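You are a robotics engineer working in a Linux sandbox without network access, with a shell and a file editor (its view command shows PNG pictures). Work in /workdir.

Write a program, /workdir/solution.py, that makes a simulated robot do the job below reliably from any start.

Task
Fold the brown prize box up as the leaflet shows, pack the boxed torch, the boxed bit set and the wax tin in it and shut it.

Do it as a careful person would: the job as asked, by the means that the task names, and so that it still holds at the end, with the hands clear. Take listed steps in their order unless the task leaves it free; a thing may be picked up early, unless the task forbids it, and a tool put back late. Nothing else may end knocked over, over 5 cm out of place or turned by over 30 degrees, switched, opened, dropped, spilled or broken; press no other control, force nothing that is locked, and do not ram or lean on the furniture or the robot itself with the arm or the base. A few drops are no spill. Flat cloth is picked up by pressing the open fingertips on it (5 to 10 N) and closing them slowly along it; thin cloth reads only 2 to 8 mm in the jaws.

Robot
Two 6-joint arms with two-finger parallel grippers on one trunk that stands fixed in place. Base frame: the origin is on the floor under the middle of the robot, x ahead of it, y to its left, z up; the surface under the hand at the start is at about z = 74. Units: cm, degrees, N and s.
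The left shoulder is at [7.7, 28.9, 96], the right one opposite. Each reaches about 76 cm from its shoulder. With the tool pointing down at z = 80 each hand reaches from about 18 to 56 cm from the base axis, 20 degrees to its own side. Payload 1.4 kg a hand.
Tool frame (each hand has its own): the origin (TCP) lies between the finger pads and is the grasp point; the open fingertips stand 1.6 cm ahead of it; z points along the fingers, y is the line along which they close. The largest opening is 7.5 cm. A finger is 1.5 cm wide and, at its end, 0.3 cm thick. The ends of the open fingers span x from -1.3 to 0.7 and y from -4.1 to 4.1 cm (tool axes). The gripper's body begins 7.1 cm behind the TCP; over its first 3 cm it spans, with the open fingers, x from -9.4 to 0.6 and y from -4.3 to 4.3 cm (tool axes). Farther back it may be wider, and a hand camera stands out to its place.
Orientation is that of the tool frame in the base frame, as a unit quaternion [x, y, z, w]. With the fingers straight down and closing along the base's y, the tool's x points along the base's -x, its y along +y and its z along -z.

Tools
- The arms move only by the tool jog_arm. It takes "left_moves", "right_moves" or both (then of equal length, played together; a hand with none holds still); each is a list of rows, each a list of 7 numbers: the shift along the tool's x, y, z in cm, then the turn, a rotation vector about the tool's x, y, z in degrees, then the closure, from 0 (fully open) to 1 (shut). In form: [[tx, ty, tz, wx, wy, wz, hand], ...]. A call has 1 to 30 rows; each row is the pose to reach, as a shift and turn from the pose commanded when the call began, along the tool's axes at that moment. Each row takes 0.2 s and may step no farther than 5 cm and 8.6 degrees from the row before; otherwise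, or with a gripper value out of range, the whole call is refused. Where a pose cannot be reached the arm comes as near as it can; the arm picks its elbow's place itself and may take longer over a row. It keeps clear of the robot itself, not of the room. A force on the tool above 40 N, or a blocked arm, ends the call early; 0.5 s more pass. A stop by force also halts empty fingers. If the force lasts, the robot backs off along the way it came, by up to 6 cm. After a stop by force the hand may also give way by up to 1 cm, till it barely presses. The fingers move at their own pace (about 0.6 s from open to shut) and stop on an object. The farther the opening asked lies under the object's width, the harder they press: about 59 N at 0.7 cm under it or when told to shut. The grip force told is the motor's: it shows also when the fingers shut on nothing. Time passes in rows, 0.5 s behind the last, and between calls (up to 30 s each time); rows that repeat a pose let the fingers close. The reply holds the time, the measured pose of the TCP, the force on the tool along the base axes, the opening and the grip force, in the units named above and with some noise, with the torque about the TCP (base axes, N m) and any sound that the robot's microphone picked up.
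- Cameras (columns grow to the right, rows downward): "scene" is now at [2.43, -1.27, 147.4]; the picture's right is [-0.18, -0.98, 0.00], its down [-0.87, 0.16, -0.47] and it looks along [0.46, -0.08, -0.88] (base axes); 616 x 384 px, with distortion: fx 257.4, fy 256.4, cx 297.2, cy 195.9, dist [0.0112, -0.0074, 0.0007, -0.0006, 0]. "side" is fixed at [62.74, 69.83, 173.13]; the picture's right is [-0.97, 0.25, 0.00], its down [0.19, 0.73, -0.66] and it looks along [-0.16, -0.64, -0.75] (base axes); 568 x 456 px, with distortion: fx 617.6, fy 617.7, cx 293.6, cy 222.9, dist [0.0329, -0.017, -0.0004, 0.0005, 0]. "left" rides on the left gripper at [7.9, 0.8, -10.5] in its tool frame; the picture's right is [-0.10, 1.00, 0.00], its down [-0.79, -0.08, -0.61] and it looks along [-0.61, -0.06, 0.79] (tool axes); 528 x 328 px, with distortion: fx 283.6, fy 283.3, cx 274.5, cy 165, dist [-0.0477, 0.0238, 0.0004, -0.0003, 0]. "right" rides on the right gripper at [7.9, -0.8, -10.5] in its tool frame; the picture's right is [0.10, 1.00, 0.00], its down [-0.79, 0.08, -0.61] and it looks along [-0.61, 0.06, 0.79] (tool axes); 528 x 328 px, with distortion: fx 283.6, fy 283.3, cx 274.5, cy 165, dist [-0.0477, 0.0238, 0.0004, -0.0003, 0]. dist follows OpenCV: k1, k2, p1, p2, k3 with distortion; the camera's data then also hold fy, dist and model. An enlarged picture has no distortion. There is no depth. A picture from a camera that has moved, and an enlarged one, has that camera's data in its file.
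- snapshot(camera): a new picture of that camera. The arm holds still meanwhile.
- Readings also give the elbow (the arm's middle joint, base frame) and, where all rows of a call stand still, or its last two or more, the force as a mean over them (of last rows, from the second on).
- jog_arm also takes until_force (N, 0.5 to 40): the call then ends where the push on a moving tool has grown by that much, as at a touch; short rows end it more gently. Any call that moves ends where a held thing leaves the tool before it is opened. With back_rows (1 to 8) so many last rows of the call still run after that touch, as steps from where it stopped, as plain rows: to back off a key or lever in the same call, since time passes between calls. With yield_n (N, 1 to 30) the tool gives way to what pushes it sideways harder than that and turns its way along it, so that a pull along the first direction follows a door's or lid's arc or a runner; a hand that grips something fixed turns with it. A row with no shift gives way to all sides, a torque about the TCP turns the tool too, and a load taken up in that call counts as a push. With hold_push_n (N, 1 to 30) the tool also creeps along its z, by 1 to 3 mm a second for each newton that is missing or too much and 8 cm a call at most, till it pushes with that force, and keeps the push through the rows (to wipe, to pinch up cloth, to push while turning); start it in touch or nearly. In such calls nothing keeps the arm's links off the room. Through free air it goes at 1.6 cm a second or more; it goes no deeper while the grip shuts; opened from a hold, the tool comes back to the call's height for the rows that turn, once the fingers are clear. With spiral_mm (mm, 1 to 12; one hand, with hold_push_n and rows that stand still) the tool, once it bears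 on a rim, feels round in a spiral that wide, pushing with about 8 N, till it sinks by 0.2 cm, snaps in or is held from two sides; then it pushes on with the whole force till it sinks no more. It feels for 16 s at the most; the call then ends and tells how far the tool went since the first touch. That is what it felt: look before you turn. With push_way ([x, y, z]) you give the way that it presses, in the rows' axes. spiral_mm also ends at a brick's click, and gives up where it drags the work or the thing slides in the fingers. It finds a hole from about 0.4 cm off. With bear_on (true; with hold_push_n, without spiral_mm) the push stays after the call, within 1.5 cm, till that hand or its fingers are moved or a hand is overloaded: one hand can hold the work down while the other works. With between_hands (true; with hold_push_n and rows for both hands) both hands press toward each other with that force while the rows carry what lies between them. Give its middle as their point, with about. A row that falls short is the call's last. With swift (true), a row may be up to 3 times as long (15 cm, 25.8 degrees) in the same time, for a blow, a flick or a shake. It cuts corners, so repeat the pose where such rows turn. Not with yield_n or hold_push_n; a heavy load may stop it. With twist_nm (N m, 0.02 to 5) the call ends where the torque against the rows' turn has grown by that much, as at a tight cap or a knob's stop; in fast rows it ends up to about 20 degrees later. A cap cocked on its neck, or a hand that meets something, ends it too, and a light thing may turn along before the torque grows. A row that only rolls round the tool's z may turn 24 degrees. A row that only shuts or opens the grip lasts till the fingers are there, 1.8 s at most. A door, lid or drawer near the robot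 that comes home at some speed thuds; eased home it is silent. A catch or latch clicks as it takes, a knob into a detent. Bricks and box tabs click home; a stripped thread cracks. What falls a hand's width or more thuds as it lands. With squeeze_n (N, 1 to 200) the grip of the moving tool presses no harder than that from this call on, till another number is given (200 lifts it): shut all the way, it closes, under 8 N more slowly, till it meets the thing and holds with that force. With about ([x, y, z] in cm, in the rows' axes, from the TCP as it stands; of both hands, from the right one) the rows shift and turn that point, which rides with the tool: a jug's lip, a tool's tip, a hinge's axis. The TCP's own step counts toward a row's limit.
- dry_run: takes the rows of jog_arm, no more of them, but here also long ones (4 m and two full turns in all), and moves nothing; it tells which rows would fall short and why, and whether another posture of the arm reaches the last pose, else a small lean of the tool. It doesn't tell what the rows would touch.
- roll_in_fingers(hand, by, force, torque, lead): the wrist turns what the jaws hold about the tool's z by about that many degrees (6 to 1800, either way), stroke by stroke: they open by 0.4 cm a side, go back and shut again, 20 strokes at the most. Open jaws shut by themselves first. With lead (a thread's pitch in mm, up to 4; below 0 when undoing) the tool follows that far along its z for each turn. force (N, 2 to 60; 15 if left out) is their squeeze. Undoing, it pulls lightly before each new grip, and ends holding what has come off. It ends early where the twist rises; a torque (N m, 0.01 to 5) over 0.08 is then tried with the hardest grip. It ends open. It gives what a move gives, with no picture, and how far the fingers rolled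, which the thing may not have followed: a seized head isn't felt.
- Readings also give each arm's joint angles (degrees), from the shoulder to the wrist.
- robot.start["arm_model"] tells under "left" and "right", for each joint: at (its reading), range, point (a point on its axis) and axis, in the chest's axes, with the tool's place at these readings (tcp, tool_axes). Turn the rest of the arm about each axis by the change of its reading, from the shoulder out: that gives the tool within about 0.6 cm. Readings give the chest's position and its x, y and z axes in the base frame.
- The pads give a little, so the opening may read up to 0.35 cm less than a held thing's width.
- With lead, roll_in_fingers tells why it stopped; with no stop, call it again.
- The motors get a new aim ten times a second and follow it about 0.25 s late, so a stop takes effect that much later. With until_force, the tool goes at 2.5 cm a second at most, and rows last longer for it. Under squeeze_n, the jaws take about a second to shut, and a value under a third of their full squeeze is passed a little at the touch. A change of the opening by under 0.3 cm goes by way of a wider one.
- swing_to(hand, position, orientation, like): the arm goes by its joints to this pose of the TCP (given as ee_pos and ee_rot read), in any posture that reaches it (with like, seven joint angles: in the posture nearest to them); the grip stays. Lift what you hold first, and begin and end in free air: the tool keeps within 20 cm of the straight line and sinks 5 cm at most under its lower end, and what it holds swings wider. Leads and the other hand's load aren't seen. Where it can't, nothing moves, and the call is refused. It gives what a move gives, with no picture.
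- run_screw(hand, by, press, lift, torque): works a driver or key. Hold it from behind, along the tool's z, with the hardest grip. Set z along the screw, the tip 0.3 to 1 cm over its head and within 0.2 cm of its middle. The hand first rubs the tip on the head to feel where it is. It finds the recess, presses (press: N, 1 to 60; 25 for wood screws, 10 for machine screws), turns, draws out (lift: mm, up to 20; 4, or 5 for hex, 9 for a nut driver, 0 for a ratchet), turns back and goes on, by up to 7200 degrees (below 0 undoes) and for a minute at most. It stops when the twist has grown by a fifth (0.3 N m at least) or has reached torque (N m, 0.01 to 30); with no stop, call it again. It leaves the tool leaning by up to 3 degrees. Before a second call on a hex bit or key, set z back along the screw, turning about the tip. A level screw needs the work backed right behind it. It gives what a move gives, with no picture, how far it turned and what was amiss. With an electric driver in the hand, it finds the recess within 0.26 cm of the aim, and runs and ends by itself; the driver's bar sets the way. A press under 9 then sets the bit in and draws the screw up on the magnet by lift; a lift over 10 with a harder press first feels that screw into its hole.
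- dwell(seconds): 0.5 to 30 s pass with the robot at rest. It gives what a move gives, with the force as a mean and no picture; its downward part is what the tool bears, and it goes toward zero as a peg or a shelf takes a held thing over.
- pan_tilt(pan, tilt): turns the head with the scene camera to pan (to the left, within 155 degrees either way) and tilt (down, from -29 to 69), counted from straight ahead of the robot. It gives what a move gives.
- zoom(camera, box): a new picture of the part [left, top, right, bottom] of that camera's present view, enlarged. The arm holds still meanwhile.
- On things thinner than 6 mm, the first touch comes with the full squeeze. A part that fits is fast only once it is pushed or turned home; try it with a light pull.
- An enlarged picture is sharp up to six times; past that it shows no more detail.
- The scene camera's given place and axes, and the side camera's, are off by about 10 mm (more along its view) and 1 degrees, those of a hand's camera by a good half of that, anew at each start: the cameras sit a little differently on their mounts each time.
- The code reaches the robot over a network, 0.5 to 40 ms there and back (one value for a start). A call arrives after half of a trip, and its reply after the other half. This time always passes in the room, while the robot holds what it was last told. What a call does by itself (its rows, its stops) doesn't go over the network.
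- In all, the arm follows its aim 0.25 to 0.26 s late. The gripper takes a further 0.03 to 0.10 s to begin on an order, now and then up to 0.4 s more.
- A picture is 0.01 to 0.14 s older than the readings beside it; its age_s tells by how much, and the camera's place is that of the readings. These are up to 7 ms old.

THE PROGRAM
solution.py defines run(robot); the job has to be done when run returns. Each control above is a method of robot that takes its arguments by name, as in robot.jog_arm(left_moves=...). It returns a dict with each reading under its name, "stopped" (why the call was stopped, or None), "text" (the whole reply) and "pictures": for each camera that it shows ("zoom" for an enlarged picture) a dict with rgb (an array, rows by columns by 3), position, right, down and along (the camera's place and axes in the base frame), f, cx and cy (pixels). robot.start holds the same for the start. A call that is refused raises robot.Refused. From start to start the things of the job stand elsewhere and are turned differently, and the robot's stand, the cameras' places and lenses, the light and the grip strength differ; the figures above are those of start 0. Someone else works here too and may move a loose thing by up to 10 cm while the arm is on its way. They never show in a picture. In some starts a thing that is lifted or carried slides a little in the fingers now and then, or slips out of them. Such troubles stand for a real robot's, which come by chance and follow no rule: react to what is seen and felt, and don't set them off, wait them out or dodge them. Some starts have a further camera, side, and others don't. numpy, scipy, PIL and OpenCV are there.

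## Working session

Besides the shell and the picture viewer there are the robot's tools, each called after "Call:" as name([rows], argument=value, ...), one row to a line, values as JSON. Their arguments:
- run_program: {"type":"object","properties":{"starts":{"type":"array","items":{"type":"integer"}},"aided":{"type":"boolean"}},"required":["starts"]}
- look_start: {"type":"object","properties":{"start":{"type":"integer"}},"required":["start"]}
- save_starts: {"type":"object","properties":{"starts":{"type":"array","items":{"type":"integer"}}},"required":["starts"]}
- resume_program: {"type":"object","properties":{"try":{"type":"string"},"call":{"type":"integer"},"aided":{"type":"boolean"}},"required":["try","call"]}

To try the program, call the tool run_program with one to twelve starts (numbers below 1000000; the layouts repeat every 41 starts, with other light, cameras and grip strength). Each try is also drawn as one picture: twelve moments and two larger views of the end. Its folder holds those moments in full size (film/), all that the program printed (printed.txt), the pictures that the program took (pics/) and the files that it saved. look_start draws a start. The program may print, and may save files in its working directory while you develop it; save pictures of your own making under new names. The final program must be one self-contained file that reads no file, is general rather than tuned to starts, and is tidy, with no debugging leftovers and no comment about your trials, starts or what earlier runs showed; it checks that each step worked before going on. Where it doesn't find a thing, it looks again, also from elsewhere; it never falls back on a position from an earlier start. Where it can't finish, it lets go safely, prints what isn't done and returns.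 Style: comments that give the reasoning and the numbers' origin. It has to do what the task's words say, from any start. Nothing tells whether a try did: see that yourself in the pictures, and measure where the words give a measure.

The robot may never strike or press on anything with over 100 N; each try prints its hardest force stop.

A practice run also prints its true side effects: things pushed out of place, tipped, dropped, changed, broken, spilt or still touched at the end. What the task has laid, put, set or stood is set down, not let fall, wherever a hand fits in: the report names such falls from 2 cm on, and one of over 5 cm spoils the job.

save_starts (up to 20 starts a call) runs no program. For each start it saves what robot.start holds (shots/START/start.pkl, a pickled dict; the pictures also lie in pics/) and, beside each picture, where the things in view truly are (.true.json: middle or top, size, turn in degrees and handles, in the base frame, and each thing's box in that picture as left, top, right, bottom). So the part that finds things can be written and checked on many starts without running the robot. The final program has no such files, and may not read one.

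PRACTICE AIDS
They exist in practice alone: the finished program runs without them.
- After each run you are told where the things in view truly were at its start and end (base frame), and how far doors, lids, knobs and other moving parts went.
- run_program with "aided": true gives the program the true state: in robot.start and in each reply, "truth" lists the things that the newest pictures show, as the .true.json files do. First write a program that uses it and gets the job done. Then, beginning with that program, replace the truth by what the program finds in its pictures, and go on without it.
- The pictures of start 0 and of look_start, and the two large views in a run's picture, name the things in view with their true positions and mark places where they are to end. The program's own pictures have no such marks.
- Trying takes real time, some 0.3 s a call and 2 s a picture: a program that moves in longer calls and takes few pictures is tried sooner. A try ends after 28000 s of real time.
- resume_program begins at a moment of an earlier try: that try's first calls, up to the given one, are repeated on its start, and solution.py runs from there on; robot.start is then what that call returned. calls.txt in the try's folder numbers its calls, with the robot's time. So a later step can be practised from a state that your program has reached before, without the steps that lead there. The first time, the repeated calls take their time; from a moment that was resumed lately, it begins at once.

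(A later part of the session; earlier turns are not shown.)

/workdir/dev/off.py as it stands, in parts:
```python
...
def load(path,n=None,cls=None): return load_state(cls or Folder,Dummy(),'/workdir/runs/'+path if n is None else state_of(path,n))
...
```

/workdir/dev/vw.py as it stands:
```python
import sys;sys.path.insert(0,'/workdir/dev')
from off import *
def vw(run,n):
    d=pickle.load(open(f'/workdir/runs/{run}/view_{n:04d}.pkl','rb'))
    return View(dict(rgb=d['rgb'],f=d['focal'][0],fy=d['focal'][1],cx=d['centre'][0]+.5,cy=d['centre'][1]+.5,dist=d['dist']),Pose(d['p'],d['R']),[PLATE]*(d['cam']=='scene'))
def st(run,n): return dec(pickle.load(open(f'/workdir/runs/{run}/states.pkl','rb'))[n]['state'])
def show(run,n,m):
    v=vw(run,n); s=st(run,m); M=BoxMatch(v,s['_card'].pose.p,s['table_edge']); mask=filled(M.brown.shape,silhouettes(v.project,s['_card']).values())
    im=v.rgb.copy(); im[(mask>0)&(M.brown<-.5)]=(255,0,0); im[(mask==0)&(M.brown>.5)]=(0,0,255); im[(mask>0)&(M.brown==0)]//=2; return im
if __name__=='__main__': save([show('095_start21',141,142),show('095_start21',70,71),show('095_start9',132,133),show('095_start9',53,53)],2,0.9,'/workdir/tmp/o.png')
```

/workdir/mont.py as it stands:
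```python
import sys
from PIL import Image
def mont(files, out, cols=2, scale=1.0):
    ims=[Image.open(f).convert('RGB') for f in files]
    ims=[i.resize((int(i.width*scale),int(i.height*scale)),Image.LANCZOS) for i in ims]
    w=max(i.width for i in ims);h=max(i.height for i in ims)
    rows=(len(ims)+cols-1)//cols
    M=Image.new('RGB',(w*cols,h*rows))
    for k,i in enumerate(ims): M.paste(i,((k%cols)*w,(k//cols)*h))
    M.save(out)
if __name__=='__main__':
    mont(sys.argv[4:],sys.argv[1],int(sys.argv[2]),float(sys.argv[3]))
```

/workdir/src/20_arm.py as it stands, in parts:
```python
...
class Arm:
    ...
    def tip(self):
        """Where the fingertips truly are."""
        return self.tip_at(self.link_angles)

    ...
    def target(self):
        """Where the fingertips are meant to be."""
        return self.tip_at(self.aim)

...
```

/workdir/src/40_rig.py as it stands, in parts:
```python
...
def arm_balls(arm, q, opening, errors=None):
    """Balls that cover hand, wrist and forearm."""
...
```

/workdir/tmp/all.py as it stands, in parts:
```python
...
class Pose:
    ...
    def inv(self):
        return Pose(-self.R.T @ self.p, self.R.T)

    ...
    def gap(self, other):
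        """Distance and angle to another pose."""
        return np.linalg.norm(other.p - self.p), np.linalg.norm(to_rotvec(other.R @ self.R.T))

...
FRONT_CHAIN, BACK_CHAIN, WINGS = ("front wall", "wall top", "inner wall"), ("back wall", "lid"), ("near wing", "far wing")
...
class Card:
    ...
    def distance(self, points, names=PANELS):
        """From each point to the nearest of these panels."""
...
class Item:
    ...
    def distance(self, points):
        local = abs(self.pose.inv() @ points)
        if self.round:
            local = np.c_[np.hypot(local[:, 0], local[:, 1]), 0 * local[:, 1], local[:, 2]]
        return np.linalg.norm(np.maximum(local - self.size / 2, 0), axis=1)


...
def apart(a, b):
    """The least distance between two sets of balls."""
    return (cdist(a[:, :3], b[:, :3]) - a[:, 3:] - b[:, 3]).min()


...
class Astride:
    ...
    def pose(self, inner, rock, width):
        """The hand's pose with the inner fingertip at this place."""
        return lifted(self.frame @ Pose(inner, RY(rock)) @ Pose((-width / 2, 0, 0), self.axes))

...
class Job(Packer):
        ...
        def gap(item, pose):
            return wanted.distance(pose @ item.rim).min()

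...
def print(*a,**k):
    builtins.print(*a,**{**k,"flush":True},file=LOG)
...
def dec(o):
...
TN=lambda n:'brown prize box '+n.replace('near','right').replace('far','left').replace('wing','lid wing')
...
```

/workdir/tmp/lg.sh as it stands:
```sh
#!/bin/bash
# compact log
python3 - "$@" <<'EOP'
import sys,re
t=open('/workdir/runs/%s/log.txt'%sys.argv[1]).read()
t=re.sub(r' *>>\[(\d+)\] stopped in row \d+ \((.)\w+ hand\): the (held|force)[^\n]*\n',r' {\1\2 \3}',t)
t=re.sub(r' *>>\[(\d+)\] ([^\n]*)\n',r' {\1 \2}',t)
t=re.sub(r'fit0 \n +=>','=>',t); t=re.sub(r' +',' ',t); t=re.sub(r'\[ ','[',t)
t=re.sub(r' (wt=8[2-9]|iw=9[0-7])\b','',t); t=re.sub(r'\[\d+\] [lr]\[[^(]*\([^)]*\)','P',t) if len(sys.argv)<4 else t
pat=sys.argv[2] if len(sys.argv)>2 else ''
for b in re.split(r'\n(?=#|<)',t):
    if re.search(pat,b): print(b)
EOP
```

```bash
cd /workdir && for s in 9 50 21 62; do echo "== $s"; bash tmp/lg.sh 096_start$s 'fetch|pack|raise back|move to' | cut -c1-260 | grep -v '^cal'; done; ls runs/096_start9/pics | grep png | tail -12 | tr '\n' ' '; python mont.py tmp/m.png 2 1.3 $(ls runs/096_start9/pics/*scene.png | tail -1) $(ls runs/096_start50/pics/*scene.png | tail -1) $(ls runs/096_start21/film/*.png | tail -1) runs/096_start62/film/09*
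```

```text
== 9
#36 fetch <0.85 r[-12 24]z[-2 -1]> gain1.1 grip 4.58 [0. 0.1] P 
fit1 
 => [49 79s] (31.5,-36.7,-48.9) T (31.5,-36.7,-48.9) 
#49 fetch <0.95 r[4 25]z[0 0]> gain1.1 grip 4.15 [-0.1 0. ] P 
fit1 
 => [62 104s] (31.5,-36.7,-48.9) T (31.5,-36.7,-48.9) 
#62 fetch <1.00 r[0 -6]z[0 0]> {67r force}fit2 
 => [74 124s] (40.4,-20.5,-37.0) ns=3 T (40.5,-20.6,-37.0) ns=0 
look (41.0,-20.0,-36.8) leaf (56.9,-33.5,-48.8) edge (31.2,-10.3,-44.8) -49 25
=> [109 180s] (41.1,-20.1,-36.9) T (41.1,-20.1,-36.9) 
fit1 
 => [136 238s] (41.1,-20.1,-36.9) ns=3 T (41.1,-20.1,-36.9) ns=0 
room [56.95 -33.48 74. ] -48.8317971132003 [31.21 -10.27 74. ] -44.8317971132003 -48.76777188005645 24.59245476615778
<0.82 r[-9 0]z[-1 0]> #137 move to (38.0,-20.5,-28.0) <0.94 l[-4 3]z[-2 3] r[0 -19]z[0 0]> => [146 257s] (39.2,-20.8,-32.4) T (39.3,-20.9,-32.3) ns=0 
<0.46 r[-10 0]z[-3 -3]> #174 move to (41.0,-14.5,-16.0) <0.94 l[-4 3]z[1 3] r[0 -19]z[0 0]> => [183 327s] (41.1,-16.0,-22.5) nW=3 T (41.3,-16.1,-22.8) nW=1 
<0.75 r[9 0]z[1 0]> #195 move to (39.5,-11.5,-8.0) <0.94 l[0 3]z[-1 3] r[0 -19]z[0 0]> => [204 374s] (40.3,-12.2,-13.4) T (40.4,-12.3,-13.5) ns=78 nW=1 
<0.21 l[9 11]z[1 6] r[-5 -18]z[0 0]> #257 move to (39.5,-11.5,-4.0) <1.00 l[0 3]z[0 0] r[0 -19]z[0 0]> => [266 510s] (39.5,-11.5,-10.1) T (39.7,-11.6,-10.1) ns=78 nW=1 
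<0.29 l[-2 13]z[0 1] r[4 -6]z[-2 -6]> #289 move to (41.0,-13.0,-20.0) <1.00 l[-5 3]z[0 0] r[0 -19]z[0 0]> => [298 589s] (40.4,-12.7,-15.8) T (40.5,-12.7,-15.6) nW=1 fs=73 
<0.49 r[-9 -11]z[0 0] l[0 7]z[-1 3]> #360 move to (41.0,-10.0,-4.0) <1.00 l[-9 0]z[0 0]> => [367 720s] (40.8,-10.3,-4.2) T (40.9,-10.3,-4.1) nW=1 
<0.78 r[9 -19]z[3 0]> #476 move to (41.0,-10.0,-4.0) <1.00 l[-9 0]z[0 0]> => [483 973s] (40.7,-10.1,-3.5) T (40.9,-10.2,-3.7) nbe=91 fW=19 
<0.77 r[-9 -19]z[0 -2] l[4 3]z[0 3]> #526 move to (41.0,-8.5,12.0) <1.00 l[-9 0]z[0 0]> => [533 1079s] (41.1,-8.8,11.9) nbe=87 T (41.2,-8.7,11.8) lf=82 nbe=91 
#545 raise back wall TROUBLE NoRoom the hands have no room to work together
[546] (40.4,-7.8,10.9) lf=82 nbe=91
fit7 
 => [548 1108s] (40.8,-8.7,11.0) T (41.1,-8.7,10.9) l=-1 lf=82 nbe=91 
<0.32 r[-3 -27]z[-2 -2] l[4 3]z[-4 4]> #549 move to (41.0,-10.0,4.0) <1.00 l[-9 0]z[0 0]> fit8 
 => [556 1134s] (41.1,-9.7,5.1) T (41.3,-9.7,5.1) l=-1 lf=82 nbe=91 
#556 raise back wall <0.29 r[-3 -27]z[-2 -2] l[4 3]z[-4 4]> :17,-1e0.2,-0.0 :17,-1e0.1,-0.0 :17,5e0.2,-0.2 :17,10e-0.0,0.1 :60,8e-0.3,-0.3 :79,8e-0.1,-0.2 :91,18e-0.3,-0.2 P bw=91 l=19 lf=81 nbe=91 fbe=90
fit11 
== 50
#36 fetch <0.95 r[4 25]z[0 0]> gain3.0 TROUBLE Moved the box has been moved
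P ns=0
=> [45 73s] (29.4,-36.6,-49.3) T (29.4,-36.6,-49.2) ns=0 
#45 fetch <0.95 r[4 25]z[0 0]> grip 4.13 [-0. -0.1] P ns=0
=> [57 98s] (29.4,-36.6,-49.2) T (29.4,-36.6,-49.2) ns=0 
#57 fetch <0.85 r[-12 24]z[-1 -2]> gain1.0 grip 4.56 [-0.1 -0.1] P ns=0
=> [70 122s] (29.4,-36.6,-49.2) T (29.4,-36.6,-49.2) ns=0 
#70 fetch <0.85 r[9 25]z[-2 2]> gain1.5 grip 4.13 [-0.1 -0. ] P ns=0
=> [84 151s] (29.4,-36.6,-49.3) T (29.4,-36.6,-49.2) ns=0 
#84 fetch <1.00 r[0 -6]z[0 0]> fit1 
 => [93 173s] (39.6,-19.4,-38.0) T (39.5,-19.3,-37.8) ns=0 
look (41.0,-19.0,-37.8) leaf (55.9,-34.3,-51.8) edge (31.2,-9.3,-44.8) -49 23
fit1 
 => [127 226s] (41.0,-19.0,-37.9) ns=3 T (41.0,-19.0,-37.9) ns=0 
fit1 
 => [155 289s] (41.0,-19.1,-37.9) T (41.0,-19.0,-37.9) ns=0 
room [55.86 -34.35 74. ] -51.779994988302505 [31.2 -9.28 74. ] -44.779994988302505 -49.46150853657459 22.906496827484673
<0.82 r[-9 0]z[-1 0]> #156 move to (38.0,-20.5,-32.0) <0.94 l[-4 3]z[0 3] r[0 -19]z[0 0]> => [165 308s] (39.0,-20.3,-34.5) T (39.0,-20.4,-34.6) ns=0 
<0.45 r[-10 0]z[-3 -3]> #194 move to (39.5,-16.0,-20.0) <0.94 l[-4 3]z[-2 3] r[0 -19]z[0 0]> => [203 381s] (39.8,-17.1,-25.5) nW=3 T (39.9,-17.1,-25.7) nW=0 
<0.75 r[9 0]z[1 0]> #215 move to (39.5,-11.5,-8.0) <1.00 l[-4 3]z[0 0] r[0 -19]z[0 0]> => [224 426s] (40.0,-12.9,-15.2) T (40.1,-12.9,-15.6) ns=78 nW=1 
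<0.37 l[-2 13]z[0 1] r[4 -6]z[-2 -6]> #308 move to (39.5,-14.5,-20.0) <1.00 l[-4 3]z[0 0] r[0 -19]z[0 0]> => [317 647s] (38.9,-14.0,-16.1) fs=77 T (38.9,-14.1,-16.2) nW=1 fs=75 fbe=-4 
<0.81 l[-4 7]z[-6 0] r[7 7]z[0 0]> <0.85 l[-4 13]z[0 6] r[-4 -4]z[-1 -6]> #339 move to (41.0,-10.0,-8.0) <1.00 l[-4 3]z[0 0] r[0 -19]z[0 0]> fit1 
 => [348 718s] (41.1,-10.2,-10.7) T (41.1,-10.2,-10.7) fw=42 wt=1 iw=48 nW=0 fs=75 fbe=-4 
<0.49 r[-9 -11]z[0 0] l[5 7]z[-1 3]> #402 move to (41.0,-8.5,0.0) <1.00 l[-9 0]z[0 0]> => [409 814s] (40.7,-8.6,0.2) T (40.8,-8.6,0.0) nW=0 fbe=-4 
<0.48 r[9 -21]z[2 3]> #507 move to (41.0,-8.5,0.0) <1.00 l[-9 0]z[0 0]> => [514 1042s] (40.8,-8.6,0.6) T (41.0,-8.6,0.1) nbe=89 fs=92 fW=18 
<0.72 r[-9 -19]z[0 -2] l[4 3]z[2 2]> #557 move to (39.5,-8.5,20.0) <1.00 l[-9 0]z[0 0]> => [564 1148s] (39.4,-8.7,19.9) T (39.6,-8.7,19.7) lf=82 nbe=89 fs=92 
#576 raise back wall <0.06 r[0 -28]z[-5 -2] l[5 3]z[1 3]> :17,-1e0.1,-0.1 :17,-1e0.1,-0.1 :17,5e0.2,-0.1 :17,11e-0.2,0.3 :61,8e-0.2,-0.4 :81,7e0.0,-0.1 :91,17e-0.4,-0.0 P bw=91 l=17 lf=82 nbe=90 fbe=90
fit8 
== 21
#46 fetch <0.70 r[8 26]z[0 -5]> grip 4.18 [0. 0.1] P 
=> [59 91s] (26.3,-32.6,-24.1) T (26.4,-32.6,-24.2) 
#59 fetch <0.97 r[0 -6]z[0 0]> => [68 112s] (34.0,-24.8,-29.2) ns=3 T (34.0,-24.8,-28.9) ns=0 
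#68 fetch <0.85 r[8 23]z[2 -2]> grip 4.54 [0.2 -0. ] P ns=0
=> [81 140s] (34.1,-24.8,-29.1) T (34.0,-24.8,-28.9) ns=0 
#81 fetch <1.00 r[0 -6]z[0 0]> => [90 154s] (37.8,-19.5,-29.6) T (37.7,-19.5,-29.5) ns=0 
look (37.5,-18.5,-29.6) leaf (56.7,-27.3,-41.6) edge (28.5,-9.7,-44.6) -47 23
=> [125 212s] (37.5,-18.5,-29.5) ns=3 T (37.5,-18.5,-29.5) ns=0 
=> [152 272s] (37.5,-18.5,-29.6) T (37.5,-18.5,-29.5) ns=0 
room [56.72 -27.35 74. ] -41.56503618615041 [28.52 -9.66 74. ] -44.56503618615041 -47.29735572508278 23.24167294372388
<0.82 r[-9 0]z[-1 0]> #153 move to (38.0,-17.5,-24.0) <1.00 l[-4 3]z[0 0] r[0 -19]z[0 0]> => [162 288s] (37.9,-17.9,-27.5) T (38.0,-17.9,-28.0) ns=0 
<0.76 r[9 0]z[1 0]> #204 move to (36.5,-11.5,-8.0) <1.00 l[-4 3]z[0 0] r[0 -19]z[0 0]> => [213 385s] (37.5,-13.3,-16.1) T (37.6,-13.2,-16.6) 
<0.17 l[-2 13]z[0 1] r[4 -6]z[-1 -6]> #290 move to (38.0,-13.0,-20.0) <1.00 l[-4 3]z[0 0] r[0 -19]z[0 0]> => [299 595s] (37.4,-12.7,-16.6) T (37.2,-12.6,-16.5) fs=74 fbe=-5 
<0.54 l[-9 -11]z[0 6] r[5 -18]z[-4 -5]> #360 move to (38.0,-10.0,-8.0) <1.00 l[-9 0]z[0 0]> => [367 729s] (37.8,-10.3,-8.6) T (37.8,-10.2,-8.5) fbe=-5 
<0.74 r[9 -19]z[3 0]> #497 move to (38.0,-10.0,-8.0) <1.00 l[-9 0]z[0 0]> => [504 1016s] (37.8,-10.2,-8.0) T (37.8,-10.1,-8.2) nbe=85 nW=75 fbe=89 fW=20 
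<0.88 r[8 -19]z[0 -3] l[-4 3]z[-4 4]> #570 move to (38.0,-10.0,-4.0) <1.00 l[-9 0]z[0 0]> => [577 1156s] (37.9,-10.0,-3.8) T (37.9,-10.0,-4.0) lf=80 nbe=85 nW=75 fbe=88 
#601 raise back wall <0.57 r[-3 -27]z[0 -2] l[4 3]z[0 3]> :18,-1e0.0,-0.1 :18,-1e0.2,0.1 :18,4e0.2,0.2 :18,10e-0.2,0.2 :60,7e-0.3,-0.4 :78,7e-0.2,-0.2 :91,18e-0.2,-0.0 P bw=91 l=18 lf=80 nbe=90 nW=75 fbe=88
fit10 
 => [619 1252s] (38.1,-10.1,-3.4) bw=45 l=7 T (38.1,-10.0,-3.5) lf=80 nbe=86 nW=75 fbe=88 [25.5 -15.1] [20.2 -4.7] [-14.1 -47.7]
#619 pack boxed torch TROUBLE NoRoom no hand can get there
[620] (38.7,-10.2,-3.6) lf=80 nbe=86 nW=75 fbe=88
fit10 
 => [622 1252s] (38.1,-10.1,-3.3) T (38.1,-10.0,-3.5) lf=80 nbe=86 nW=75 fbe=88 fW=77 [25.4 -15.2] [20.1 -4.8] [-14.2 -47.8]
#622 pack boxed torch TROUBLE NoRoom no hand can get there
[623] (38.7,-10.2,-3.6) lf=80 nbe=86 nW=75 fbe=88 fW=77
fit10 
 => [625 1252s] (38.1,-10.1,-3.3) T (38.1,-10.0,-3.5) lf=80 nbe=86 nW=75 fbe=88 fW=77 [25.5 -15.2] [20.1 -4.8] [-14.2 -47.7]
<-0.50 r[22 -23]z[-2 7]> #626 move to (35.0,-11.5,16.0) <1.00 r[-9 0]z[0 0]> fit17 fit16 
 => [636 1353s] (34.9,-11.7,15.0) T (34.9,-11.6,15.4) lf=80 nbe=86 nW=75 fbe=89 fW=77 [23. -21.7] [21.2 -10.2] [-24.9 -40.1]
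#636 pack boxed torch <-0.32 r[22 -19]z[-3 5]> grip 3.17 [-0.1 0. ] P lf=80 nbe=86 nW=75 fbe=89 fW=77
fit17 fit18 
 => [652 1389s] (34.9,-11.7,15.0) fbe=89 T (34.9,-11.6,15.4) lf=80 nbe=86 nW=75 fW=77 [14.5 -2.6] [21.2 -10.1] [-25. -40.]
#652 pack boxed torch <0.99 r[14 -2]z[0 0]> TROUBLE Moved the boxed torch has been moved
P lf=80 nbe=86 nW=75 fW=77
fit17 fit18 
 => [666 1406s] (34.8,-11.7,15.1) T (34.9,-11.6,15.4) lf=80 nbe=86 nW=75 fW=77 [17. 5.5] [21.2 -10.1] [-25.4 -39.8]
#666 pack boxed torch <0.98 r[17 6]z[0 0]> grip 3.17 [0.1 0. ] P lf=80 nbe=86 nW=75 fW=77
fit17 fit18 
 => [681 1432s] (34.8,-11.7,15.1) T (34.9,-11.6,15.4) lf=80 nbe=86 nW=75 fW=77 [2.5 -4.1] [21.2 -10.2] [-25. -40.1]
#681 pack boxed bit set <0.85 r[21 -10]z[-2 -2]> grip 4.14 [0. -0.1] P lf=80 nbe=86 nW=75 fW=77
fit18 fit18 
 => [697 1457s] (34.8,-11.7,15.1) T (34.9,-11.6,15.4) lf=80 nbe=86 nW=75 fW=77 [2.5 -4. ] [-3.1 1.4] [-25. -40.]
#697 pack wax tin TROUBLE NoRoom no hand can get there
[698] (35.4,-11.7,15.2) lf=80 nbe=86 nW=75 fW=77
fit18 fit18 
 => [703 1466s] (34.8,-11.7,15.1) T (34.9,-11.6,15.4) lf=80 nbe=86 nW=75 fW=77 [2.4 -4. ] [-3. 1.4] [-25.1 -40.2]
#703 pack wax tin TROUBLE NoRoom no hand can get there
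[704] (35.4,-11.7,15.2) lf=80 nbe=86 nW=75 fW=77
fit17 fit17 
 => [709 1499s] (34.8,-11.7,15.0) T (34.9,-11.6,15.4) lf=80 nbe=86 nW=75 fW=77 [2.5 -4. ] [-3.1 1.3] [-24.9 -40.1]
#709 pack wax tin TROUBLE NoRoom no hand can get there
[710] (35.4,-11.7,15.2) lf=80 nbe=86 nW=75 fW=77
fit18 fit18 
 => [715 1532s] (34.8,-11.7,15.1) T (34.9,-11.6,15.4) lf=80 nbe=86 nW=75 fW=77 [2.4 -4. ] [-3. 1.4] [-25.1 -40.2]
#715 pack wax tin TROUBLE NoRoom no hand can get there
[716] (35.4,-11.7,15.2) lf=80 nbe=86 nW=75 fW=77
fit17 fit18 
 => [721 1565s] (34.8,-11.7,15.1) T (34.9,-11.6,15.4) lf=80 nbe=86 nW=75 fW=77 [2.5 -4. ] [-3. 1.3] [-25.1 -40.2]
#721 pack wax tin TROUBLE NoRoom no hand can get there
[722] (35.4,-11.7,15.2) lf=80 nbe=86 nW=75 fW=77
fit17 fit18 
 => [727 1598s] (34.9,-11.7,15.0) T (34.9,-11.6,15.4) lf=80 nbe=86 nW=75 fW=77 [2.5 -4. ] [-3. 1.4] [-25. -40.]
#727 pack wax tin TROUBLE NoRoom no hand can get there
[728] (35.4,-11.7,15.2) lf=80 nbe=86 nW=75 fW=77
fit17 fit18 
 => [733 1631s] (34.9,-11.7,15.0) T (34.9,-11.6,15.4) lf=80 nbe=86 nW=75 fW=77 [2.5 -4. ] [-3. 1.4] [-25. -40.]

== 62
#39 fetch <0.85 r[8 25]z[0 -3]> grip 4.15 [-0.2 -0. ] P 
fit42 fit40 
 => [55 82s] (28.9,-32.6,-24.4) T (28.9,-32.6,-24.4) 
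#55 fetch <1.00 r[0 -6]z[0 0]> fit17 fit17 
 => [67 105s] (36.0,-23.6,-25.8) ns=3 nW=100 T (36.0,-23.7,-25.7) ns=0 nW=0 
#67 fetch <0.37 r[10 22]z[1 -2]> grip 4.58 [-0.1 0.1] P ns=0 nW=0
fit15 fit15 
 => [83 139s] (36.1,-23.6,-25.7) T (36.0,-23.7,-25.7) ns=0 nW=0 
#83 fetch <1.00 r[0 -6]z[0 0]> fit7 
 => [92 153s] (39.1,-19.3,-24.0) nW=20 T (39.1,-19.4,-23.9) ns=0 nW=0 
look (38.5,-19.0,-23.9) leaf (59.8,-27.8,-43.9) edge (30.3,-10.5,-45.9) -48 22
fit9 
 => [126 211s] (38.5,-19.0,-23.7) ns=3 T (38.5,-19.0,-23.7) ns=0 
fit9 
 => [154 273s] (38.5,-19.0,-23.7) T (38.5,-19.0,-23.7) ns=0 
room [59.76 -27.83 74. ] -43.85645578239649 [30.28 -10.53 74. ] -45.85645578239649 -47.98295112745463 21.86180648434729
<0.77 r[9 0]z[1 0]> #198 move to (36.5,-14.5,-12.0) <1.00 l[-4 3]z[0 0] r[0 -19]z[0 0]> fit2 
 => [207 373s] (37.7,-16.1,-17.9) T (37.8,-16.1,-18.0) nW=0 
<0.43 l[9 11]z[1 3] r[-5 -18]z[0 0]> #260 move to (36.5,-14.5,-8.0) <1.00 l[-4 3]z[0 0] r[0 -19]z[0 0]> => [269 516s] (36.3,-14.8,-12.4) T (36.3,-14.8,-12.4) ns=77 nW=0 
<0.31 l[-2 13]z[0 1] r[4 -6]z[-2 -6]> #292 move to (38.0,-16.0,-20.0) <1.00 l[-4 3]z[0 0] r[0 -19]z[0 0]> fit3 
 => [301 597s] (37.1,-15.6,-15.9) T (36.9,-15.6,-15.6) nW=0 fs=72 
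<0.71 l[-4 7]z[-6 0] r[7 7]z[0 0]> <0.85 l[-4 13]z[0 6] r[-4 -4]z[-1 -6]> #323 move to (39.5,-11.5,-12.0) <1.00 l[-4 3]z[0 0] r[0 -19]z[0 0]> => [332 670s] (39.4,-11.9,-13.3) T (39.2,-11.9,-12.9) fw=43 iw=46 nW=0 fs=72 
<0.43 r[-9 -11]z[0 -3] l[0 7]z[-1 3]> #411 move to (39.5,-11.5,-8.0) <1.00 l[-9 0]z[0 0]> => [418 816s] (39.2,-11.8,-8.0) T (39.2,-11.8,-7.9) nW=0 
<0.76 r[8 -19]z[1 0]> #523 move to (39.5,-11.5,-8.0) <0.94 l[-9 -3]z[0 0]> => [530 1067s] (39.1,-11.7,-8.1) T (39.0,-11.7,-7.9) nbe=87 fbe=88 fW=16 
<0.76 r[9 -19]z[3 0]> #545 move to (39.5,-11.5,-8.0) <1.00 l[-9 0]z[0 0]> => [552 1108s] (39.1,-11.6,-7.7) T (39.0,-11.5,-7.3) nbe=87 fbe=88 fW=23 
<0.37 r[0 -27]z[-3 -3]> #598 move to (39.5,-11.5,-4.0) <1.00 l[-9 0]z[0 0]> => [605 1209s] (39.3,-11.6,-4.0) T (39.2,-11.5,-3.6) lf=29 nbe=86 fbe=88 
#643 raise back wall <0.45 r[0 -27]z[-2 -2] l[5 3]z[0 3]> :19,-1e0.1,-0.1 :19,-1e0.1,-0.0 :19,4e0.3,0.2 :19,9e0.0,0.2 :61,8e-0.2,-0.5 :80,7e0.0,-0.1 :91,20e-0.2,-0.1 P bw=91 l=20 lf=77 nbe=90 fbe=90
fit12 
 => [661 1334s] (39.4,-11.7,-3.7) bw=46 l=7 T (39.4,-11.6,-3.2) lf=77 nbe=87 fbe=90 [26.5 -14.1] [19. -5.7] [-13.3 -47.9]
#661 pack boxed torch TROUBLE NoRoom no hand can get there
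[662] (37.9,-11.1,-3.6) lf=77 nbe=87 fbe=90
fit13 fit12 
 => [667 1367s] (39.4,-11.7,-3.6) T (39.4,-11.6,-3.2) lf=77 nbe=87 fbe=90 [26.5 -14.3] [19. -5.7] [-13.4 -47.9]
#667 pack boxed torch TROUBLE NoRoom no hand can get there
[668] (37.9,-11.1,-3.6) lf=77 nbe=87 fbe=90
fit13 fit11 
 => [673 1400s] (39.4,-11.6,-3.7) T (39.4,-11.6,-3.2) lf=77 nbe=87 fbe=90 [26.5 -14.3] [19. -5.7] [-13.3 -47.9]
<-0.27 r[25 -16]z[-3 5]> #674 move to (36.5,-13.0,8.0) <1.00 l[-9 0]z[0 0]> fit14 fit15 
 => [684 1446s] (36.5,-13.1,7.2) fbe=89 T (36.5,-12.9,8.2) bw=43 lf=77 nbe=87 [26.3 -17.9] [20.7 -8.2] [-19.1 -43.4]
#684 pack boxed torch <-0.76 r[25 -16]z[-5 4]> grip 3.43 [-0.4 0.2] P bw=40 lf=77 nbe=87
TROUBLE Trouble the boxed torch met something on its way down
P bw=0 l=0 lf=77 nbe=87 fbe=81
fit40 fit40 
 => [703 1481s] (34.0,-13.5,-29.8) fw=20 bw=43 fW=82 T (35.8,-10.3,-22.8) fw=89 bw=10 l=4 lf=77 nbe=87 nW=69 fbe=81 fW=78 [34.4 2.9] [23.3 7.6] [12.8 -44.5]
<0.69 l[-3 14]z[0 6] r[-5 -4]z[0 0]> #704 move to (39.5,-11.5,-4.0) <0.85 r[0 -6]z[-2 1]> fit58 fit60 
 => [716 1505s] (42.8,-12.0,-26.3) bw=40 T (43.9,-8.6,-15.0) fw=89 bw=6 l=4 lf=76 nbe=87 nW=69 fbe=81 fW=77 [27.3 -4.5] [16.6 0.9] [2.7 -50.7]
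<0.74 l[0 13]z[-2 6] r[-5 -4]z[0 0]> #723 move to (39.5,-11.5,-4.0) <0.97 r[0 -6]z[0 0]> fit35 fit32 
 => [735 1538s] (39.8,-9.2,-20.6) ns=100 T (40.6,-6.5,-12.5) fw=89 bw=12 l=4 lf=76 ns=91 nbe=86 nW=69 fbe=80 fW=77 [30.5 -8.8] [20.3 -2.3] [1.4 -52.3]
<0.54 l[-4 7]z[-5 0] r[7 7]z[1 -3]> <0.06 l[-4 8]z[-2 7] r[-5 -4]z[1 -3]> #743 move to (39.5,-11.5,-4.0) <0.93 r[0 -6]z[0 0]> fit28 fit26 
 => [755 1570s] (39.7,-8.9,-13.0) fw=48 T (40.1,-6.8,-6.4) fw=89 bw=15 lf=76 ns=91 nbe=87 nW=69 fbe=82 fW=77 [29.3 -13. ] [20. -5.3] [-5.3 -52.4]
592_scene.png 595_zoom.png 605_zoom.png 609_zoom.png 610_scene.png 612_scene.png 614_scene.png 616_scene.png 618_scene.png 620_scene.png 621_left.png 622_right.png 
```

View /workdir/tmp/m.png

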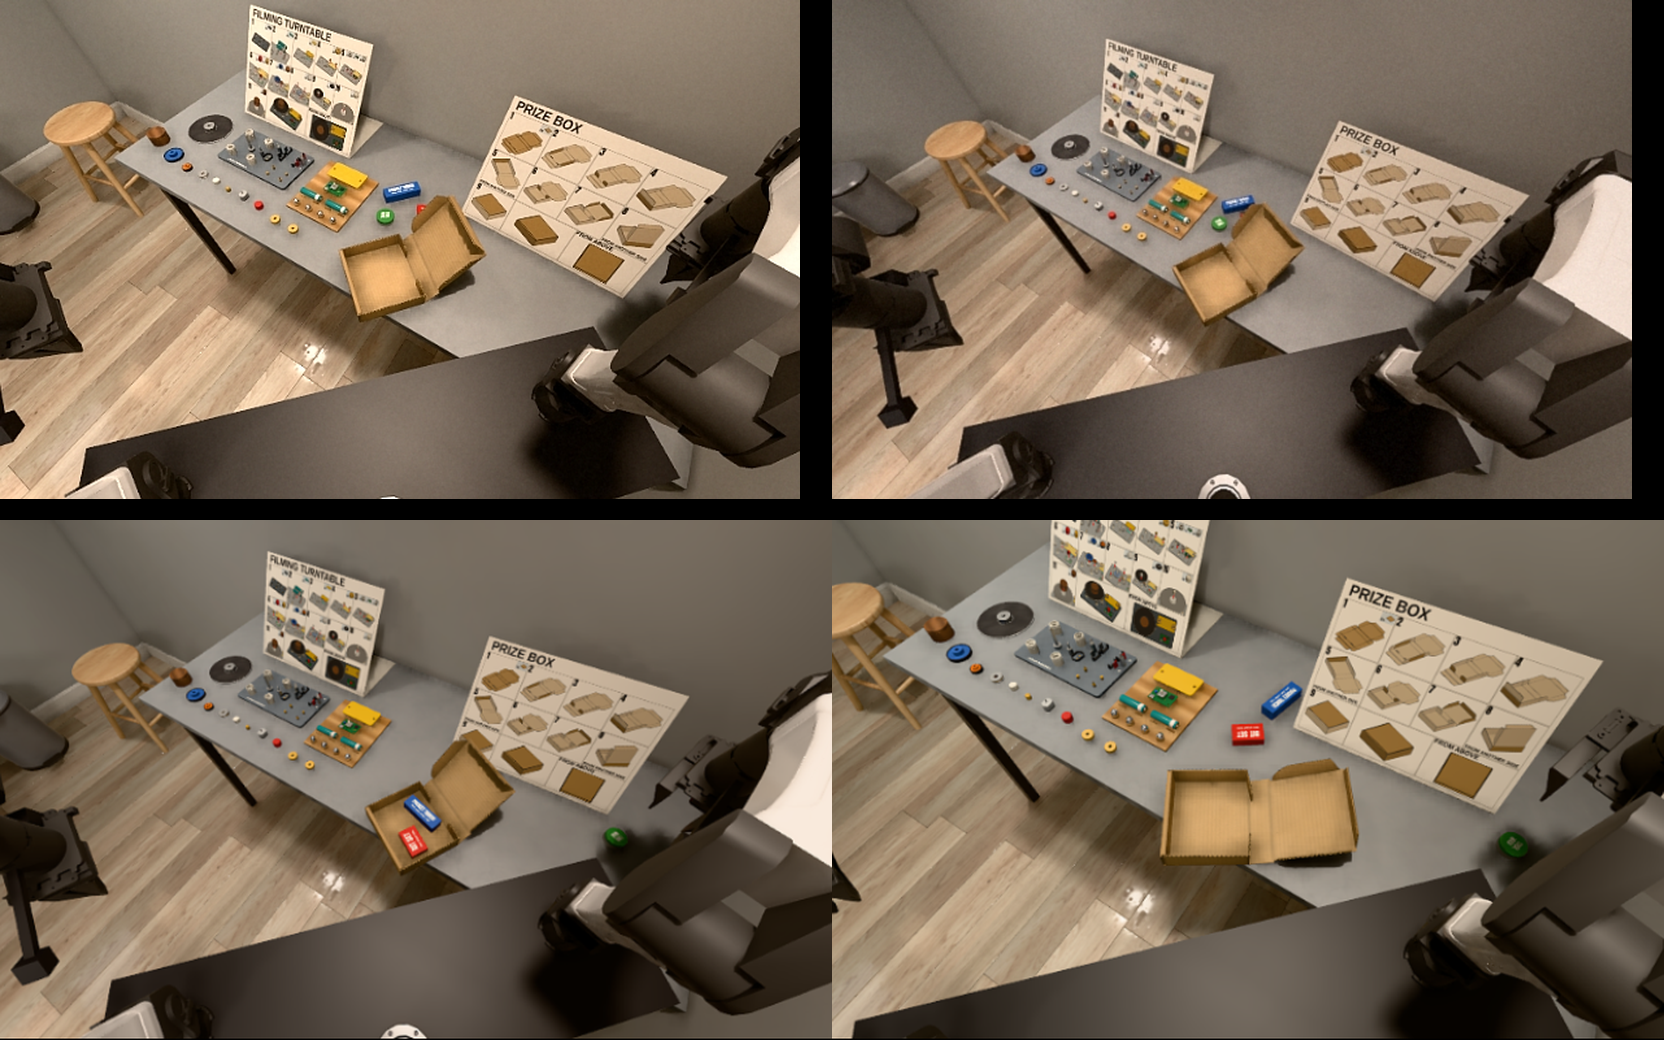

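```bash
cd /workdir && ls runs/096_start62/ | grep peek | tr '\n' ' '; cat > tmp/a1.py <<'E'
import sys;sys.path.insert(0,'/workdir/dev')
from vw import *
S=pickle.load(open('runs/096_start62/states.pkl','rb'))
for n in range(684,704):
    if n in S:
        T=S[n]['truth']; s=dec(S[n]['state']); a=s['arms']['right']; b=T['brown prize box']; t=T['boxed torch']
        c=s['_card']; B=arm_balls(a,a.q,a.opening); g=c.distance(B[:,:3])-B[:,3]
        print(n,b['centre'],b['yaw'],T[TN('back wall')]['now'],'torch',t['centre'],t['yaw'],t.get('tilt'),'tip',a.tip.p.round(1),a.target.p.round(1),a.tip.R[:,2].round(2),a.opening,'gap',g.min().round(1),g.argmin())
for run,n0,n1 in (('096_start29',279,284),('096_start62',358,366)):
    S=pickle.load(open(f'runs/{run}/states.pkl','rb'))
    for n in range(n0,n1):
        if n in S:
            s=dec(S[n]['state']); A=s['arms']
            print(run,n,'gap now %.1f aim %.1f'%(apart(*[arm_balls(a,a.q,a.opening) for a in A.values()]),apart(*[arm_balls(a,a.aim,a.asked_opening) for a in A.values()])),[(s['_card'].pose.inv()@a.tip.p).round(1) for a in A.values()],[a.asked_opening for a in A.values()])
E
OMP_NUM_THREADS=1 python tmp/a1.py; bash tmp/lg.sh 096_start62 '#332' full | cut -c300-900
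```

```text
peek_0257.png peek_0367.png peek_0626.png peek_0638.png peek_0656.png peek_0662.png peek_0668.png peek_0695.png peek_0717.png peek_0736.png 684 [34.9, -12.4, 74.1] -172.0 43.3 torch [63.3, -27.1, 75.3] 128.0 0 tip [ 18.2 -49.   99.9] [ 18.1 -48.9  99.6] [ 0.14 -0.25 -0.96] 0.0 gap 22.7 12
686 [34.9, -12.4, 74.1] -172.0 43.3 torch [63.3, -27.1, 75.3] 128.0 0 tip [ 63.4 -25.4  81. ] [ 63.5 -25.5  81.1] [ 0.51 -0.36 -0.78] 5.44 gap 7.8 30
687 [34.9, -12.4, 74.1] -172.0 43.3 torch [63.3, -27.1, 75.3] 128.0 0 tip [ 63.4 -25.4  81. ] [ 63.5 -25.5  81.1] [ 0.51 -0.36 -0.78] 5.44 gap 7.8 30
688 [34.9, -12.4, 74.1] -172.0 43.3 torch [63.3, -27.1, 75.3] 128.0 0 tip [ 63.4 -25.4  81. ] [ 63.5 -25.5  81.1] [ 0.51 -0.36 -0.78] 5.44 gap 7.8 30
689 [34.9, -12.4, 74.1] -172.0 43.3 torch [63.3, -27.1, 75.3] 128.0 0 tip [ 63.  -25.2  75.2] [ 63.1 -25.3  75.3] [ 0.5  -0.37 -0.78] 5.44 gap 6.0 24
690 [34.9, -12.4, 74.1] -172.0 43.3 torch [63.3, -27.1, 75.3] 129.0 0 tip [ 63.  -25.2  75.2] [ 63.1 -25.3  75.3] [ 0.5  -0.37 -0.78] 3.43 gap 6.0 24
691 [31.6, -10.8, 74.1] 166.0 40.2 torch [37.5, -15.9, 82.3] -157.0 5 tip [ 36.5 -17.6  82.7] [ 36.8 -17.4  82.9] [ 0.55  0.22 -0.81] 3.22 gap 5.1 24
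692 [31.6, -10.8, 74.1] 166.0 40.2 torch [37.5, -15.9, 82.3] -157.0 5 tip [ 36.5 -17.6  82.7] [ 36.8 -17.4  82.9] [ 0.55  0.22 -0.81] 3.22 gap 5.1 24
693 [34.0, -9.6, 77.3] 162.0 0.1 torch [40.9, -14.8, 79.2] -158.0 27 tip [ 39.8 -16.4  77.6] [ 36.8 -17.4  75. ] [ 0.66  0.25 -0.71] 3.14 gap 0.6 24
694 [34.3, -9.8, 74.1] 156.0 0.1 torch [63.4, -27.3, 77.0] 124.0 22 tip [ 63.2 -25.3  75.9] [ 63.1 -25.3  75.3] [ 0.51 -0.36 -0.78] 3.14 gap 6.3 24
695 [34.3, -9.8, 74.1] 156.0 0.1 torch [63.4, -27.3, 77.0] 124.0 22 tip [ 63.2 -25.3  75.9] [ 63.1 -25.3  75.3] [ 0.51 -0.36 -0.78] 3.14 gap 6.3 24
696 [34.3, -9.8, 74.1] 156.0 0.1 torch [63.6, -27.6, 75.3] 122.0 0 tip [ 63.1 -25.2  75.8] [ 63.2 -25.1  75.9] [ 0.51 -0.36 -0.78] 4.66 gap 6.2 24
697 [34.3, -9.8, 74.1] 156.0 0.1 torch [63.6, -27.6, 75.3] 122.0 0 tip [ 63.  -25.2  82.3] [ 63.1 -25.2  82.8] [ 0.5  -0.37 -0.78] 4.66 gap 7.6 30
698 [34.3, -9.8, 74.1] 156.0 10.2 torch [63.6, -27.6, 75.3] 122.0 0 tip [ 18.2 -48.8  99.7] [ 18.1 -48.9  99.6] [ 0.14 -0.23 -0.96] 4.66 gap 20.7 12
699 [34.3, -9.8, 74.1] 156.0 10.2 torch [63.6, -27.6, 75.3] 122.0 0 tip [ 18.2 -48.8  99.7] [ 18.1 -48.9  99.6] [ 0.14 -0.23 -0.96] 4.66 gap 20.7 12
701 [34.3, -9.8, 74.1] 156.0 10.2 torch [63.6, -27.6, 75.3] 122.0 0 tip [ 18.2 -48.8  99.7] [ 18.1 -48.9  99.6] [ 0.14 -0.23 -0.96] 4.66 gap 20.0 12
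702 [34.3, -9.8, 74.1] 156.0 10.2 torch [63.6, -27.6, 75.3] 122.0 0 tip [ 18.2 -48.8  99.7] [ 18.1 -48.9  99.6] [ 0.14 -0.23 -0.96] 4.66 gap 20.0 12
703 [34.3, -9.8, 74.1] 156.0 10.2 torch [63.6, -27.6, 75.3] 122.0 0 tip [ 18.2 -48.8  99.7] [ 18.1 -48.9  99.6] [ 0.14 -0.23 -0.96] 4.66 gap 19.9 12
096_start29 279 gap now 5.6 aim 5.0 [array([-4.6,  7.8,  0. ]), array([-4.6, -3.8,  0.3])] [2.85, 0]
096_start29 280 gap now 5.5 aim 4.7 [array([-4.5,  7.8,  0.2]), array([-4.6, -3.8,  0.4])] [np.float64(1.923160126523517), 0]
096_start29 281 gap now 4.9 aim 4.3 [array([-4.5,  7.8,  0.4]), array([-4.6, -3.8,  0.4])] [np.float64(1.1271040611598415), 0]
096_start29 282 gap now 1.9 aim 2.2 [array([-4.5,  8.1,  1.2]), array([-4.7, -3.7,  0.4])] [np.float64(1.1271040611598415), 0]
096_start29 283 gap now -1.7 aim -1.8 [array([-4.4,  8. ,  2. ]), array([-4.6, -3.7,  5.3])] [np.float64(1.1271040611598415), 0]
096_start62 358 gap now 4.5 aim -1.8 [array([-5.9,  7.2,  2.1]), array([7.1, 7.2, 5.6])] [1.28, 0]
096_start62 359 gap now 4.5 aim -1.8 [array([-5.9,  7.2,  2.1]), array([7.1, 7.2, 5.6])] [1.28, 0]
096_start62 360 gap now 4.4 aim -1.8 [array([-5.9,  7.2,  2.1]), array([7.1, 7. , 5.4])] [1.28, 0]
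096_start62 361 gap now 4.6 aim -1.8 [array([-5.9,  7.2,  2.1]), array([7.2, 7.2, 5.3])] [1.28, 0]
096_start62 362 gap now 4.3 aim -1.9 [array([-5.9,  7.2,  2.1]), array([7.3, 7.3, 4.6])] [1.28, 0]
096_start62 363 gap now 3.8 aim -1.9 [array([-6. ,  7.2,  2.1]), array([6.9, 6.8, 3.5])] [1.28, 0]
096_start62 364 gap now 1.1 aim 4.2 [array([-5.8,  7.4,  2.5]), array([6.9, 6.8, 3.5])] [1.28, 0]
096_start62 365 gap now 1.1 aim 1.7 [array([-5.8,  7.4,  2.6]), array([6.9, 6.8, 3.5])] [1.28, 0]
 the held thing left the tool; the commanded pose is now the measured one} {364 left hand out of reach, approached as far as the arm can: row 3 (row 3: the arm would meet the other arm; short by 0.5 cm and 7.0 degrees)}TROUBLE Trouble a move was stopped (out of reach)
```

```bash
cd /workdir && cat > tmp/a1.py <<'E'
import sys;sys.path.insert(0,'/workdir/dev')
from vw import *
for run,n0,n1 in (('096_start62',349,366),):
    S=pickle.load(open(f'runs/{run}/states.pkl','rb'))
    for n in range(n0,n1):
        if n in S:
            s=dec(S[n]['state']); A=s['arms']; T=S[n]['truth']
            print(n,*[f"{h[0]} aim{a.aim.round().astype(int)} d{(a.q-a.aim).round().astype(int)} cmd-read {a.commanded.gap(a.read_pose).round(1)} F{a.push[2]:.0f} L{int(a.lost)}" for h,a in A.items()],[T[TN(k)]['now'] for k in FRONT_CHAIN])
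E
OMP_NUM_THREADS=1 python tmp/a1.py | sed 's/  */ /g'; sed -n 349,366p runs/096_start62/calls.txt | tr '\n' ';'; sed -n '/^class Arm/,$p' src/20_arm.py
```

```text
349 693.3 s jog_arm;350 694.5 s jog_arm;351 695.4 s jog_arm;352 696.3 s jog_arm;353 697.4 s swing_to;354 698.1 s swing_to;355 702.3 s jog_arm;356 704.6 s jog_arm;357 708.8 s jog_arm;358 709.9 s jog_arm;359 710.6 s jog_arm;360 711.4 s jog_arm;361 712.1 s jog_arm;362 713.2 s jog_arm;363 715.4 s jog_arm;364 716.5 s jog_arm;365 717.3 s swing_to;366 718.1 s swing_to;class Arm:
    """One arm's kinematics, both as the robot reckons them and as they truly are."""

    lost = False            # a stop has left the commanded pose uncertain

    def __init__(self, name, reply):
        self.name = name
        self.side = 1 if name == "left" else -1
        self.foot = V(6, 30 * self.side, 96)
        self.parked = V(self.side * PARKED_TURN, -20, 112, 70, 0, 0)
        self.errors = np.zeros(len(ARM_SPREAD))
        self.heading = np.zeros(6)          # the way each joint last moved, -1 to 1
        self.read(reply)
        self.resync()
        self.asked_opening = self.opening
        self.mount = self.read_pose.inv() @ camera_pose(reply["pictures"][name])

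    def read(self, reply):
        turn = Rotation.from_quat(reply[self.name + "_ee_rot"]).as_matrix()
        self.read_pose = Pose(reply[self.name + "_ee_pos"], turn)
        self.q = self.nominal_joints(self.read_pose)
        self.opening = reply[self.name + "_opening"]

    def resync(self):
        """After a stop the robot takes the measured pose as the commanded one."""
        self.commanded, self.aim, self.lost = self.read_pose, self.q.copy(), True
        self.trim, self.push = np.zeros(6), np.zeros(6)

    def links(self, q, stretch=(0, 0)):
        """Shoulder, elbow, wrist joint and wrist centre, the wrist's yaw axis, and the TCP."""
        R = RZ(q[0])
        shoulder = self.foot + 2 * R[:, 0]
        R = R @ RY(q[1])
        elbow = shoulder + (UPPER_ARM + stretch[0]) * R[:, 2]
        R = R @ RY(q[2] - 90)
        wrist = elbow + R @ FOREARM + stretch[1] * R[:, 0]
        R = R @ RY(q[3])
        centre, axis = wrist + WRIST_LINK * R[:, 0], R[:, 2]
        R = R @ RZ(q[4]) @ RX(q[5]) @ TOOL_AXES
        return np.array([shoulder, elbow, wrist, centre]), axis, Pose(centre + R @ WRIST_TO_TCP, R)

    def nominal_pose(self, q):
        return self.links(q)[2]

    def nominal_joints(self, tcp):
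        """The readings at which the robot reckons the TCP to be at this pose, with the elbow up."""
        w = tcp @ -WRIST_TO_TCP - self.foot
        turn = atan2(w[1], w[0])
        M = RZ(-turn) @ tcp.R @ TOOL_AXES.T
        pitch = atan2(-M[2, 0], M[0, 0])
        out = np.hypot(w[0], w[1]) - 2 - WRIST_LINK * cos(pitch)
        up = w[2] + WRIST_LINK * sin(pitch)
        fore = np.linalg.norm(FOREARM)
        bend = np.degrees(np.arccos(np.clip(
            (out ** 2 + up ** 2 - UPPER_ARM ** 2 - fore ** 2) / (2 * UPPER_ARM * fore), -1, 1)))
        shoulder = atan2(out, up) - atan2(fore * sin(bend), UPPER_ARM + fore * cos(bend))
        elbow = bend + FOREARM_BEND
        return V(turn, shoulder, elbow, pitch - shoulder - elbow + 90,
                 atan2(M[1, 0], np.hypot(M[1, 1], M[1, 2])), atan2(-M[1, 2], M[1, 1]))

    def stand(self, errors):
        """From the frame in which the robot reckons this arm to the true one."""
        tilt = from_rotvec(V(errors[9], errors[10], 0))
        return Pose(self.foot + errors[6:9] - tilt @ self.foot, tilt)

    @staticmethod
    def sag(q):
        """How far the hand's weight bends the joints beyond their readings (fitted to pictures)."""
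        pitch = q[1] + q[2] + q[3] - 90
        on_pitch = cos(pitch) * (0.95 + 0.53 * cos(q[4])) + 0.08 * sin(pitch)      # N m
        on_yaw = -0.53 * sin(pitch) * sin(q[4])
        return V(0, 0, -0.008 * (q[2] - 85), 0.28 * on_pitch + 0.17 * np.tanh(10 * on_pitch),
                 0.12 * np.tanh(10 * on_yaw), 0)

    @staticmethod
    def least_bend(q, errors):
        """The elbow's bend at which the arm truly reaches farthest (fitted to pictures). The wrist's error
        comes with a shift along x that makes up for it, taken as a straight step in the joints. As the
        arm stretches, that step turns the elbow too far, by this angle squared over the bend."""
        return np.degrees(np.sqrt(2 * abs((0.35 * errors[3] + 0.3) * cos(q[0])) / UPPER_ARM))

    @staticmethod
    def stretch(overturn, errors):
        """What the long links' errors and that turn of the elbow do to their length."""
        return errors[17:] - UPPER_ARM * np.radians(overturn) ** 2 / 8

    def margin(self, q):
        """How far a posture is from the joints' limits and from stretching to no avail."""
        return min(joint_margin(q), q[2] - FOREARM_BEND - 1.15 * self.least_bend(q, self.errors))

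    def true_tcp(self, q, errors):
        q = q + errors[:6] + self.sag(q)
        overturn = self.least_bend(q, errors) ** 2 / max(q[2] - FOREARM_BEND, 8)
        return self.stand(errors) @ self.links(q, self.stretch(overturn, errors))[2]

    def true_camera(self, q, errors):
        return self.true_tcp(q, errors) @ self.mount.nudged(errors[11:17])

    def tip_at(self, q):
        return self.true_tcp(q, self.errors) @ TIP

    def joints_for(self, tip):
        """Joint angles that put the fingertips truly at this pose."""
        tcp = self.stand(self.errors).inv() @ tip @ TIP.inv()
        q = self.nominal_joints(tcp)
        half = (q[2] - FOREARM_BEND) ** 2 / 2           # bend and overturn add up in squares
        overturn = np.sqrt(half - np.sqrt(max(half ** 2 - self.least_bend(q, self.errors) ** 4, 0)))
        q = self.nominal_joints(tcp.shifted(self.links(q)[2].p - self.links(q, self.stretch(overturn, self.errors))[2].p))
        return q - self.errors[:6] - self.sag(q - self.errors[:6])

    @property
    def link_angles(self):
        return self.q - PLAY * self.heading

    @property
    def tip(self):
        """Where the fingertips truly are."""
        return self.tip_at(self.link_angles)

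    @property
    def target(self):
        """Where the fingertips are meant to be."""
        return self.tip_at(self.aim)

    def levers(self, q):
        """Joint torques (N m) per unit of force (N) and of torque (N cm) at the fingertips."""
        joints, yaw_axis, tcp = self.links(q + self.errors[:6])
        across = RZ(q[0])[:, 1]
        axes = np.array([V(0, 0, 1), across, across, across, yaw_axis, tcp.R[:, 2]])
        origins = np.vstack([self.foot, joints, joints[3]])
        return np.c_[np.cross(axes, tcp @ TIP.p - origins), axes] / 100

    def strain(self, q, push):
        """How far the command must lie beyond q for this push. It is kept within 12 cm and
        19 degrees, since much more makes the robot take the arm for blocked."""
        if not push.any():
            return push
        strain = self.levers(q) @ push / STIFFNESS
        return strain / max(1, *(self.nominal_pose(q).gap(self.nominal_pose(q + strain)) / V(12, 19)))

    def lead(self, q, push):
        """Take q as the next aim and return the pose to command for it, with friction allowed
        for and so that the fingertips exert `push` (force and torque) there."""
        self.heading = np.clip(self.heading + (q - self.aim) / 0.1, -1, 1)
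        self.aim, self.push = q, push
        return self.nominal_pose(q + (LAG + PLAY) * self.heading + self.trim + self.strain(q, push))
Traceback (most recent call last):
  File "/workdir/tmp/a1.py", line 8, in <module>
    print(n,*[f"{h[0]} aim{a.aim.round().astype(int)} d{(a.q-a.aim).round().astype(int)} cmd-read {a.commanded.gap(a.read_pose).round(1)} F{a.push[2]:.0f} L{int(a.lost)}" for h,a in A.items()],[T[TN(k)]['now'] for k in FRONT_CHAIN])
                                                                                                   ^^^^^^^^^^^^^^^^^^^^^^^^^^^^^^^^^^
AttributeError: 'tuple' object has no attribute 'round'. Did you mean: 'count'?
```

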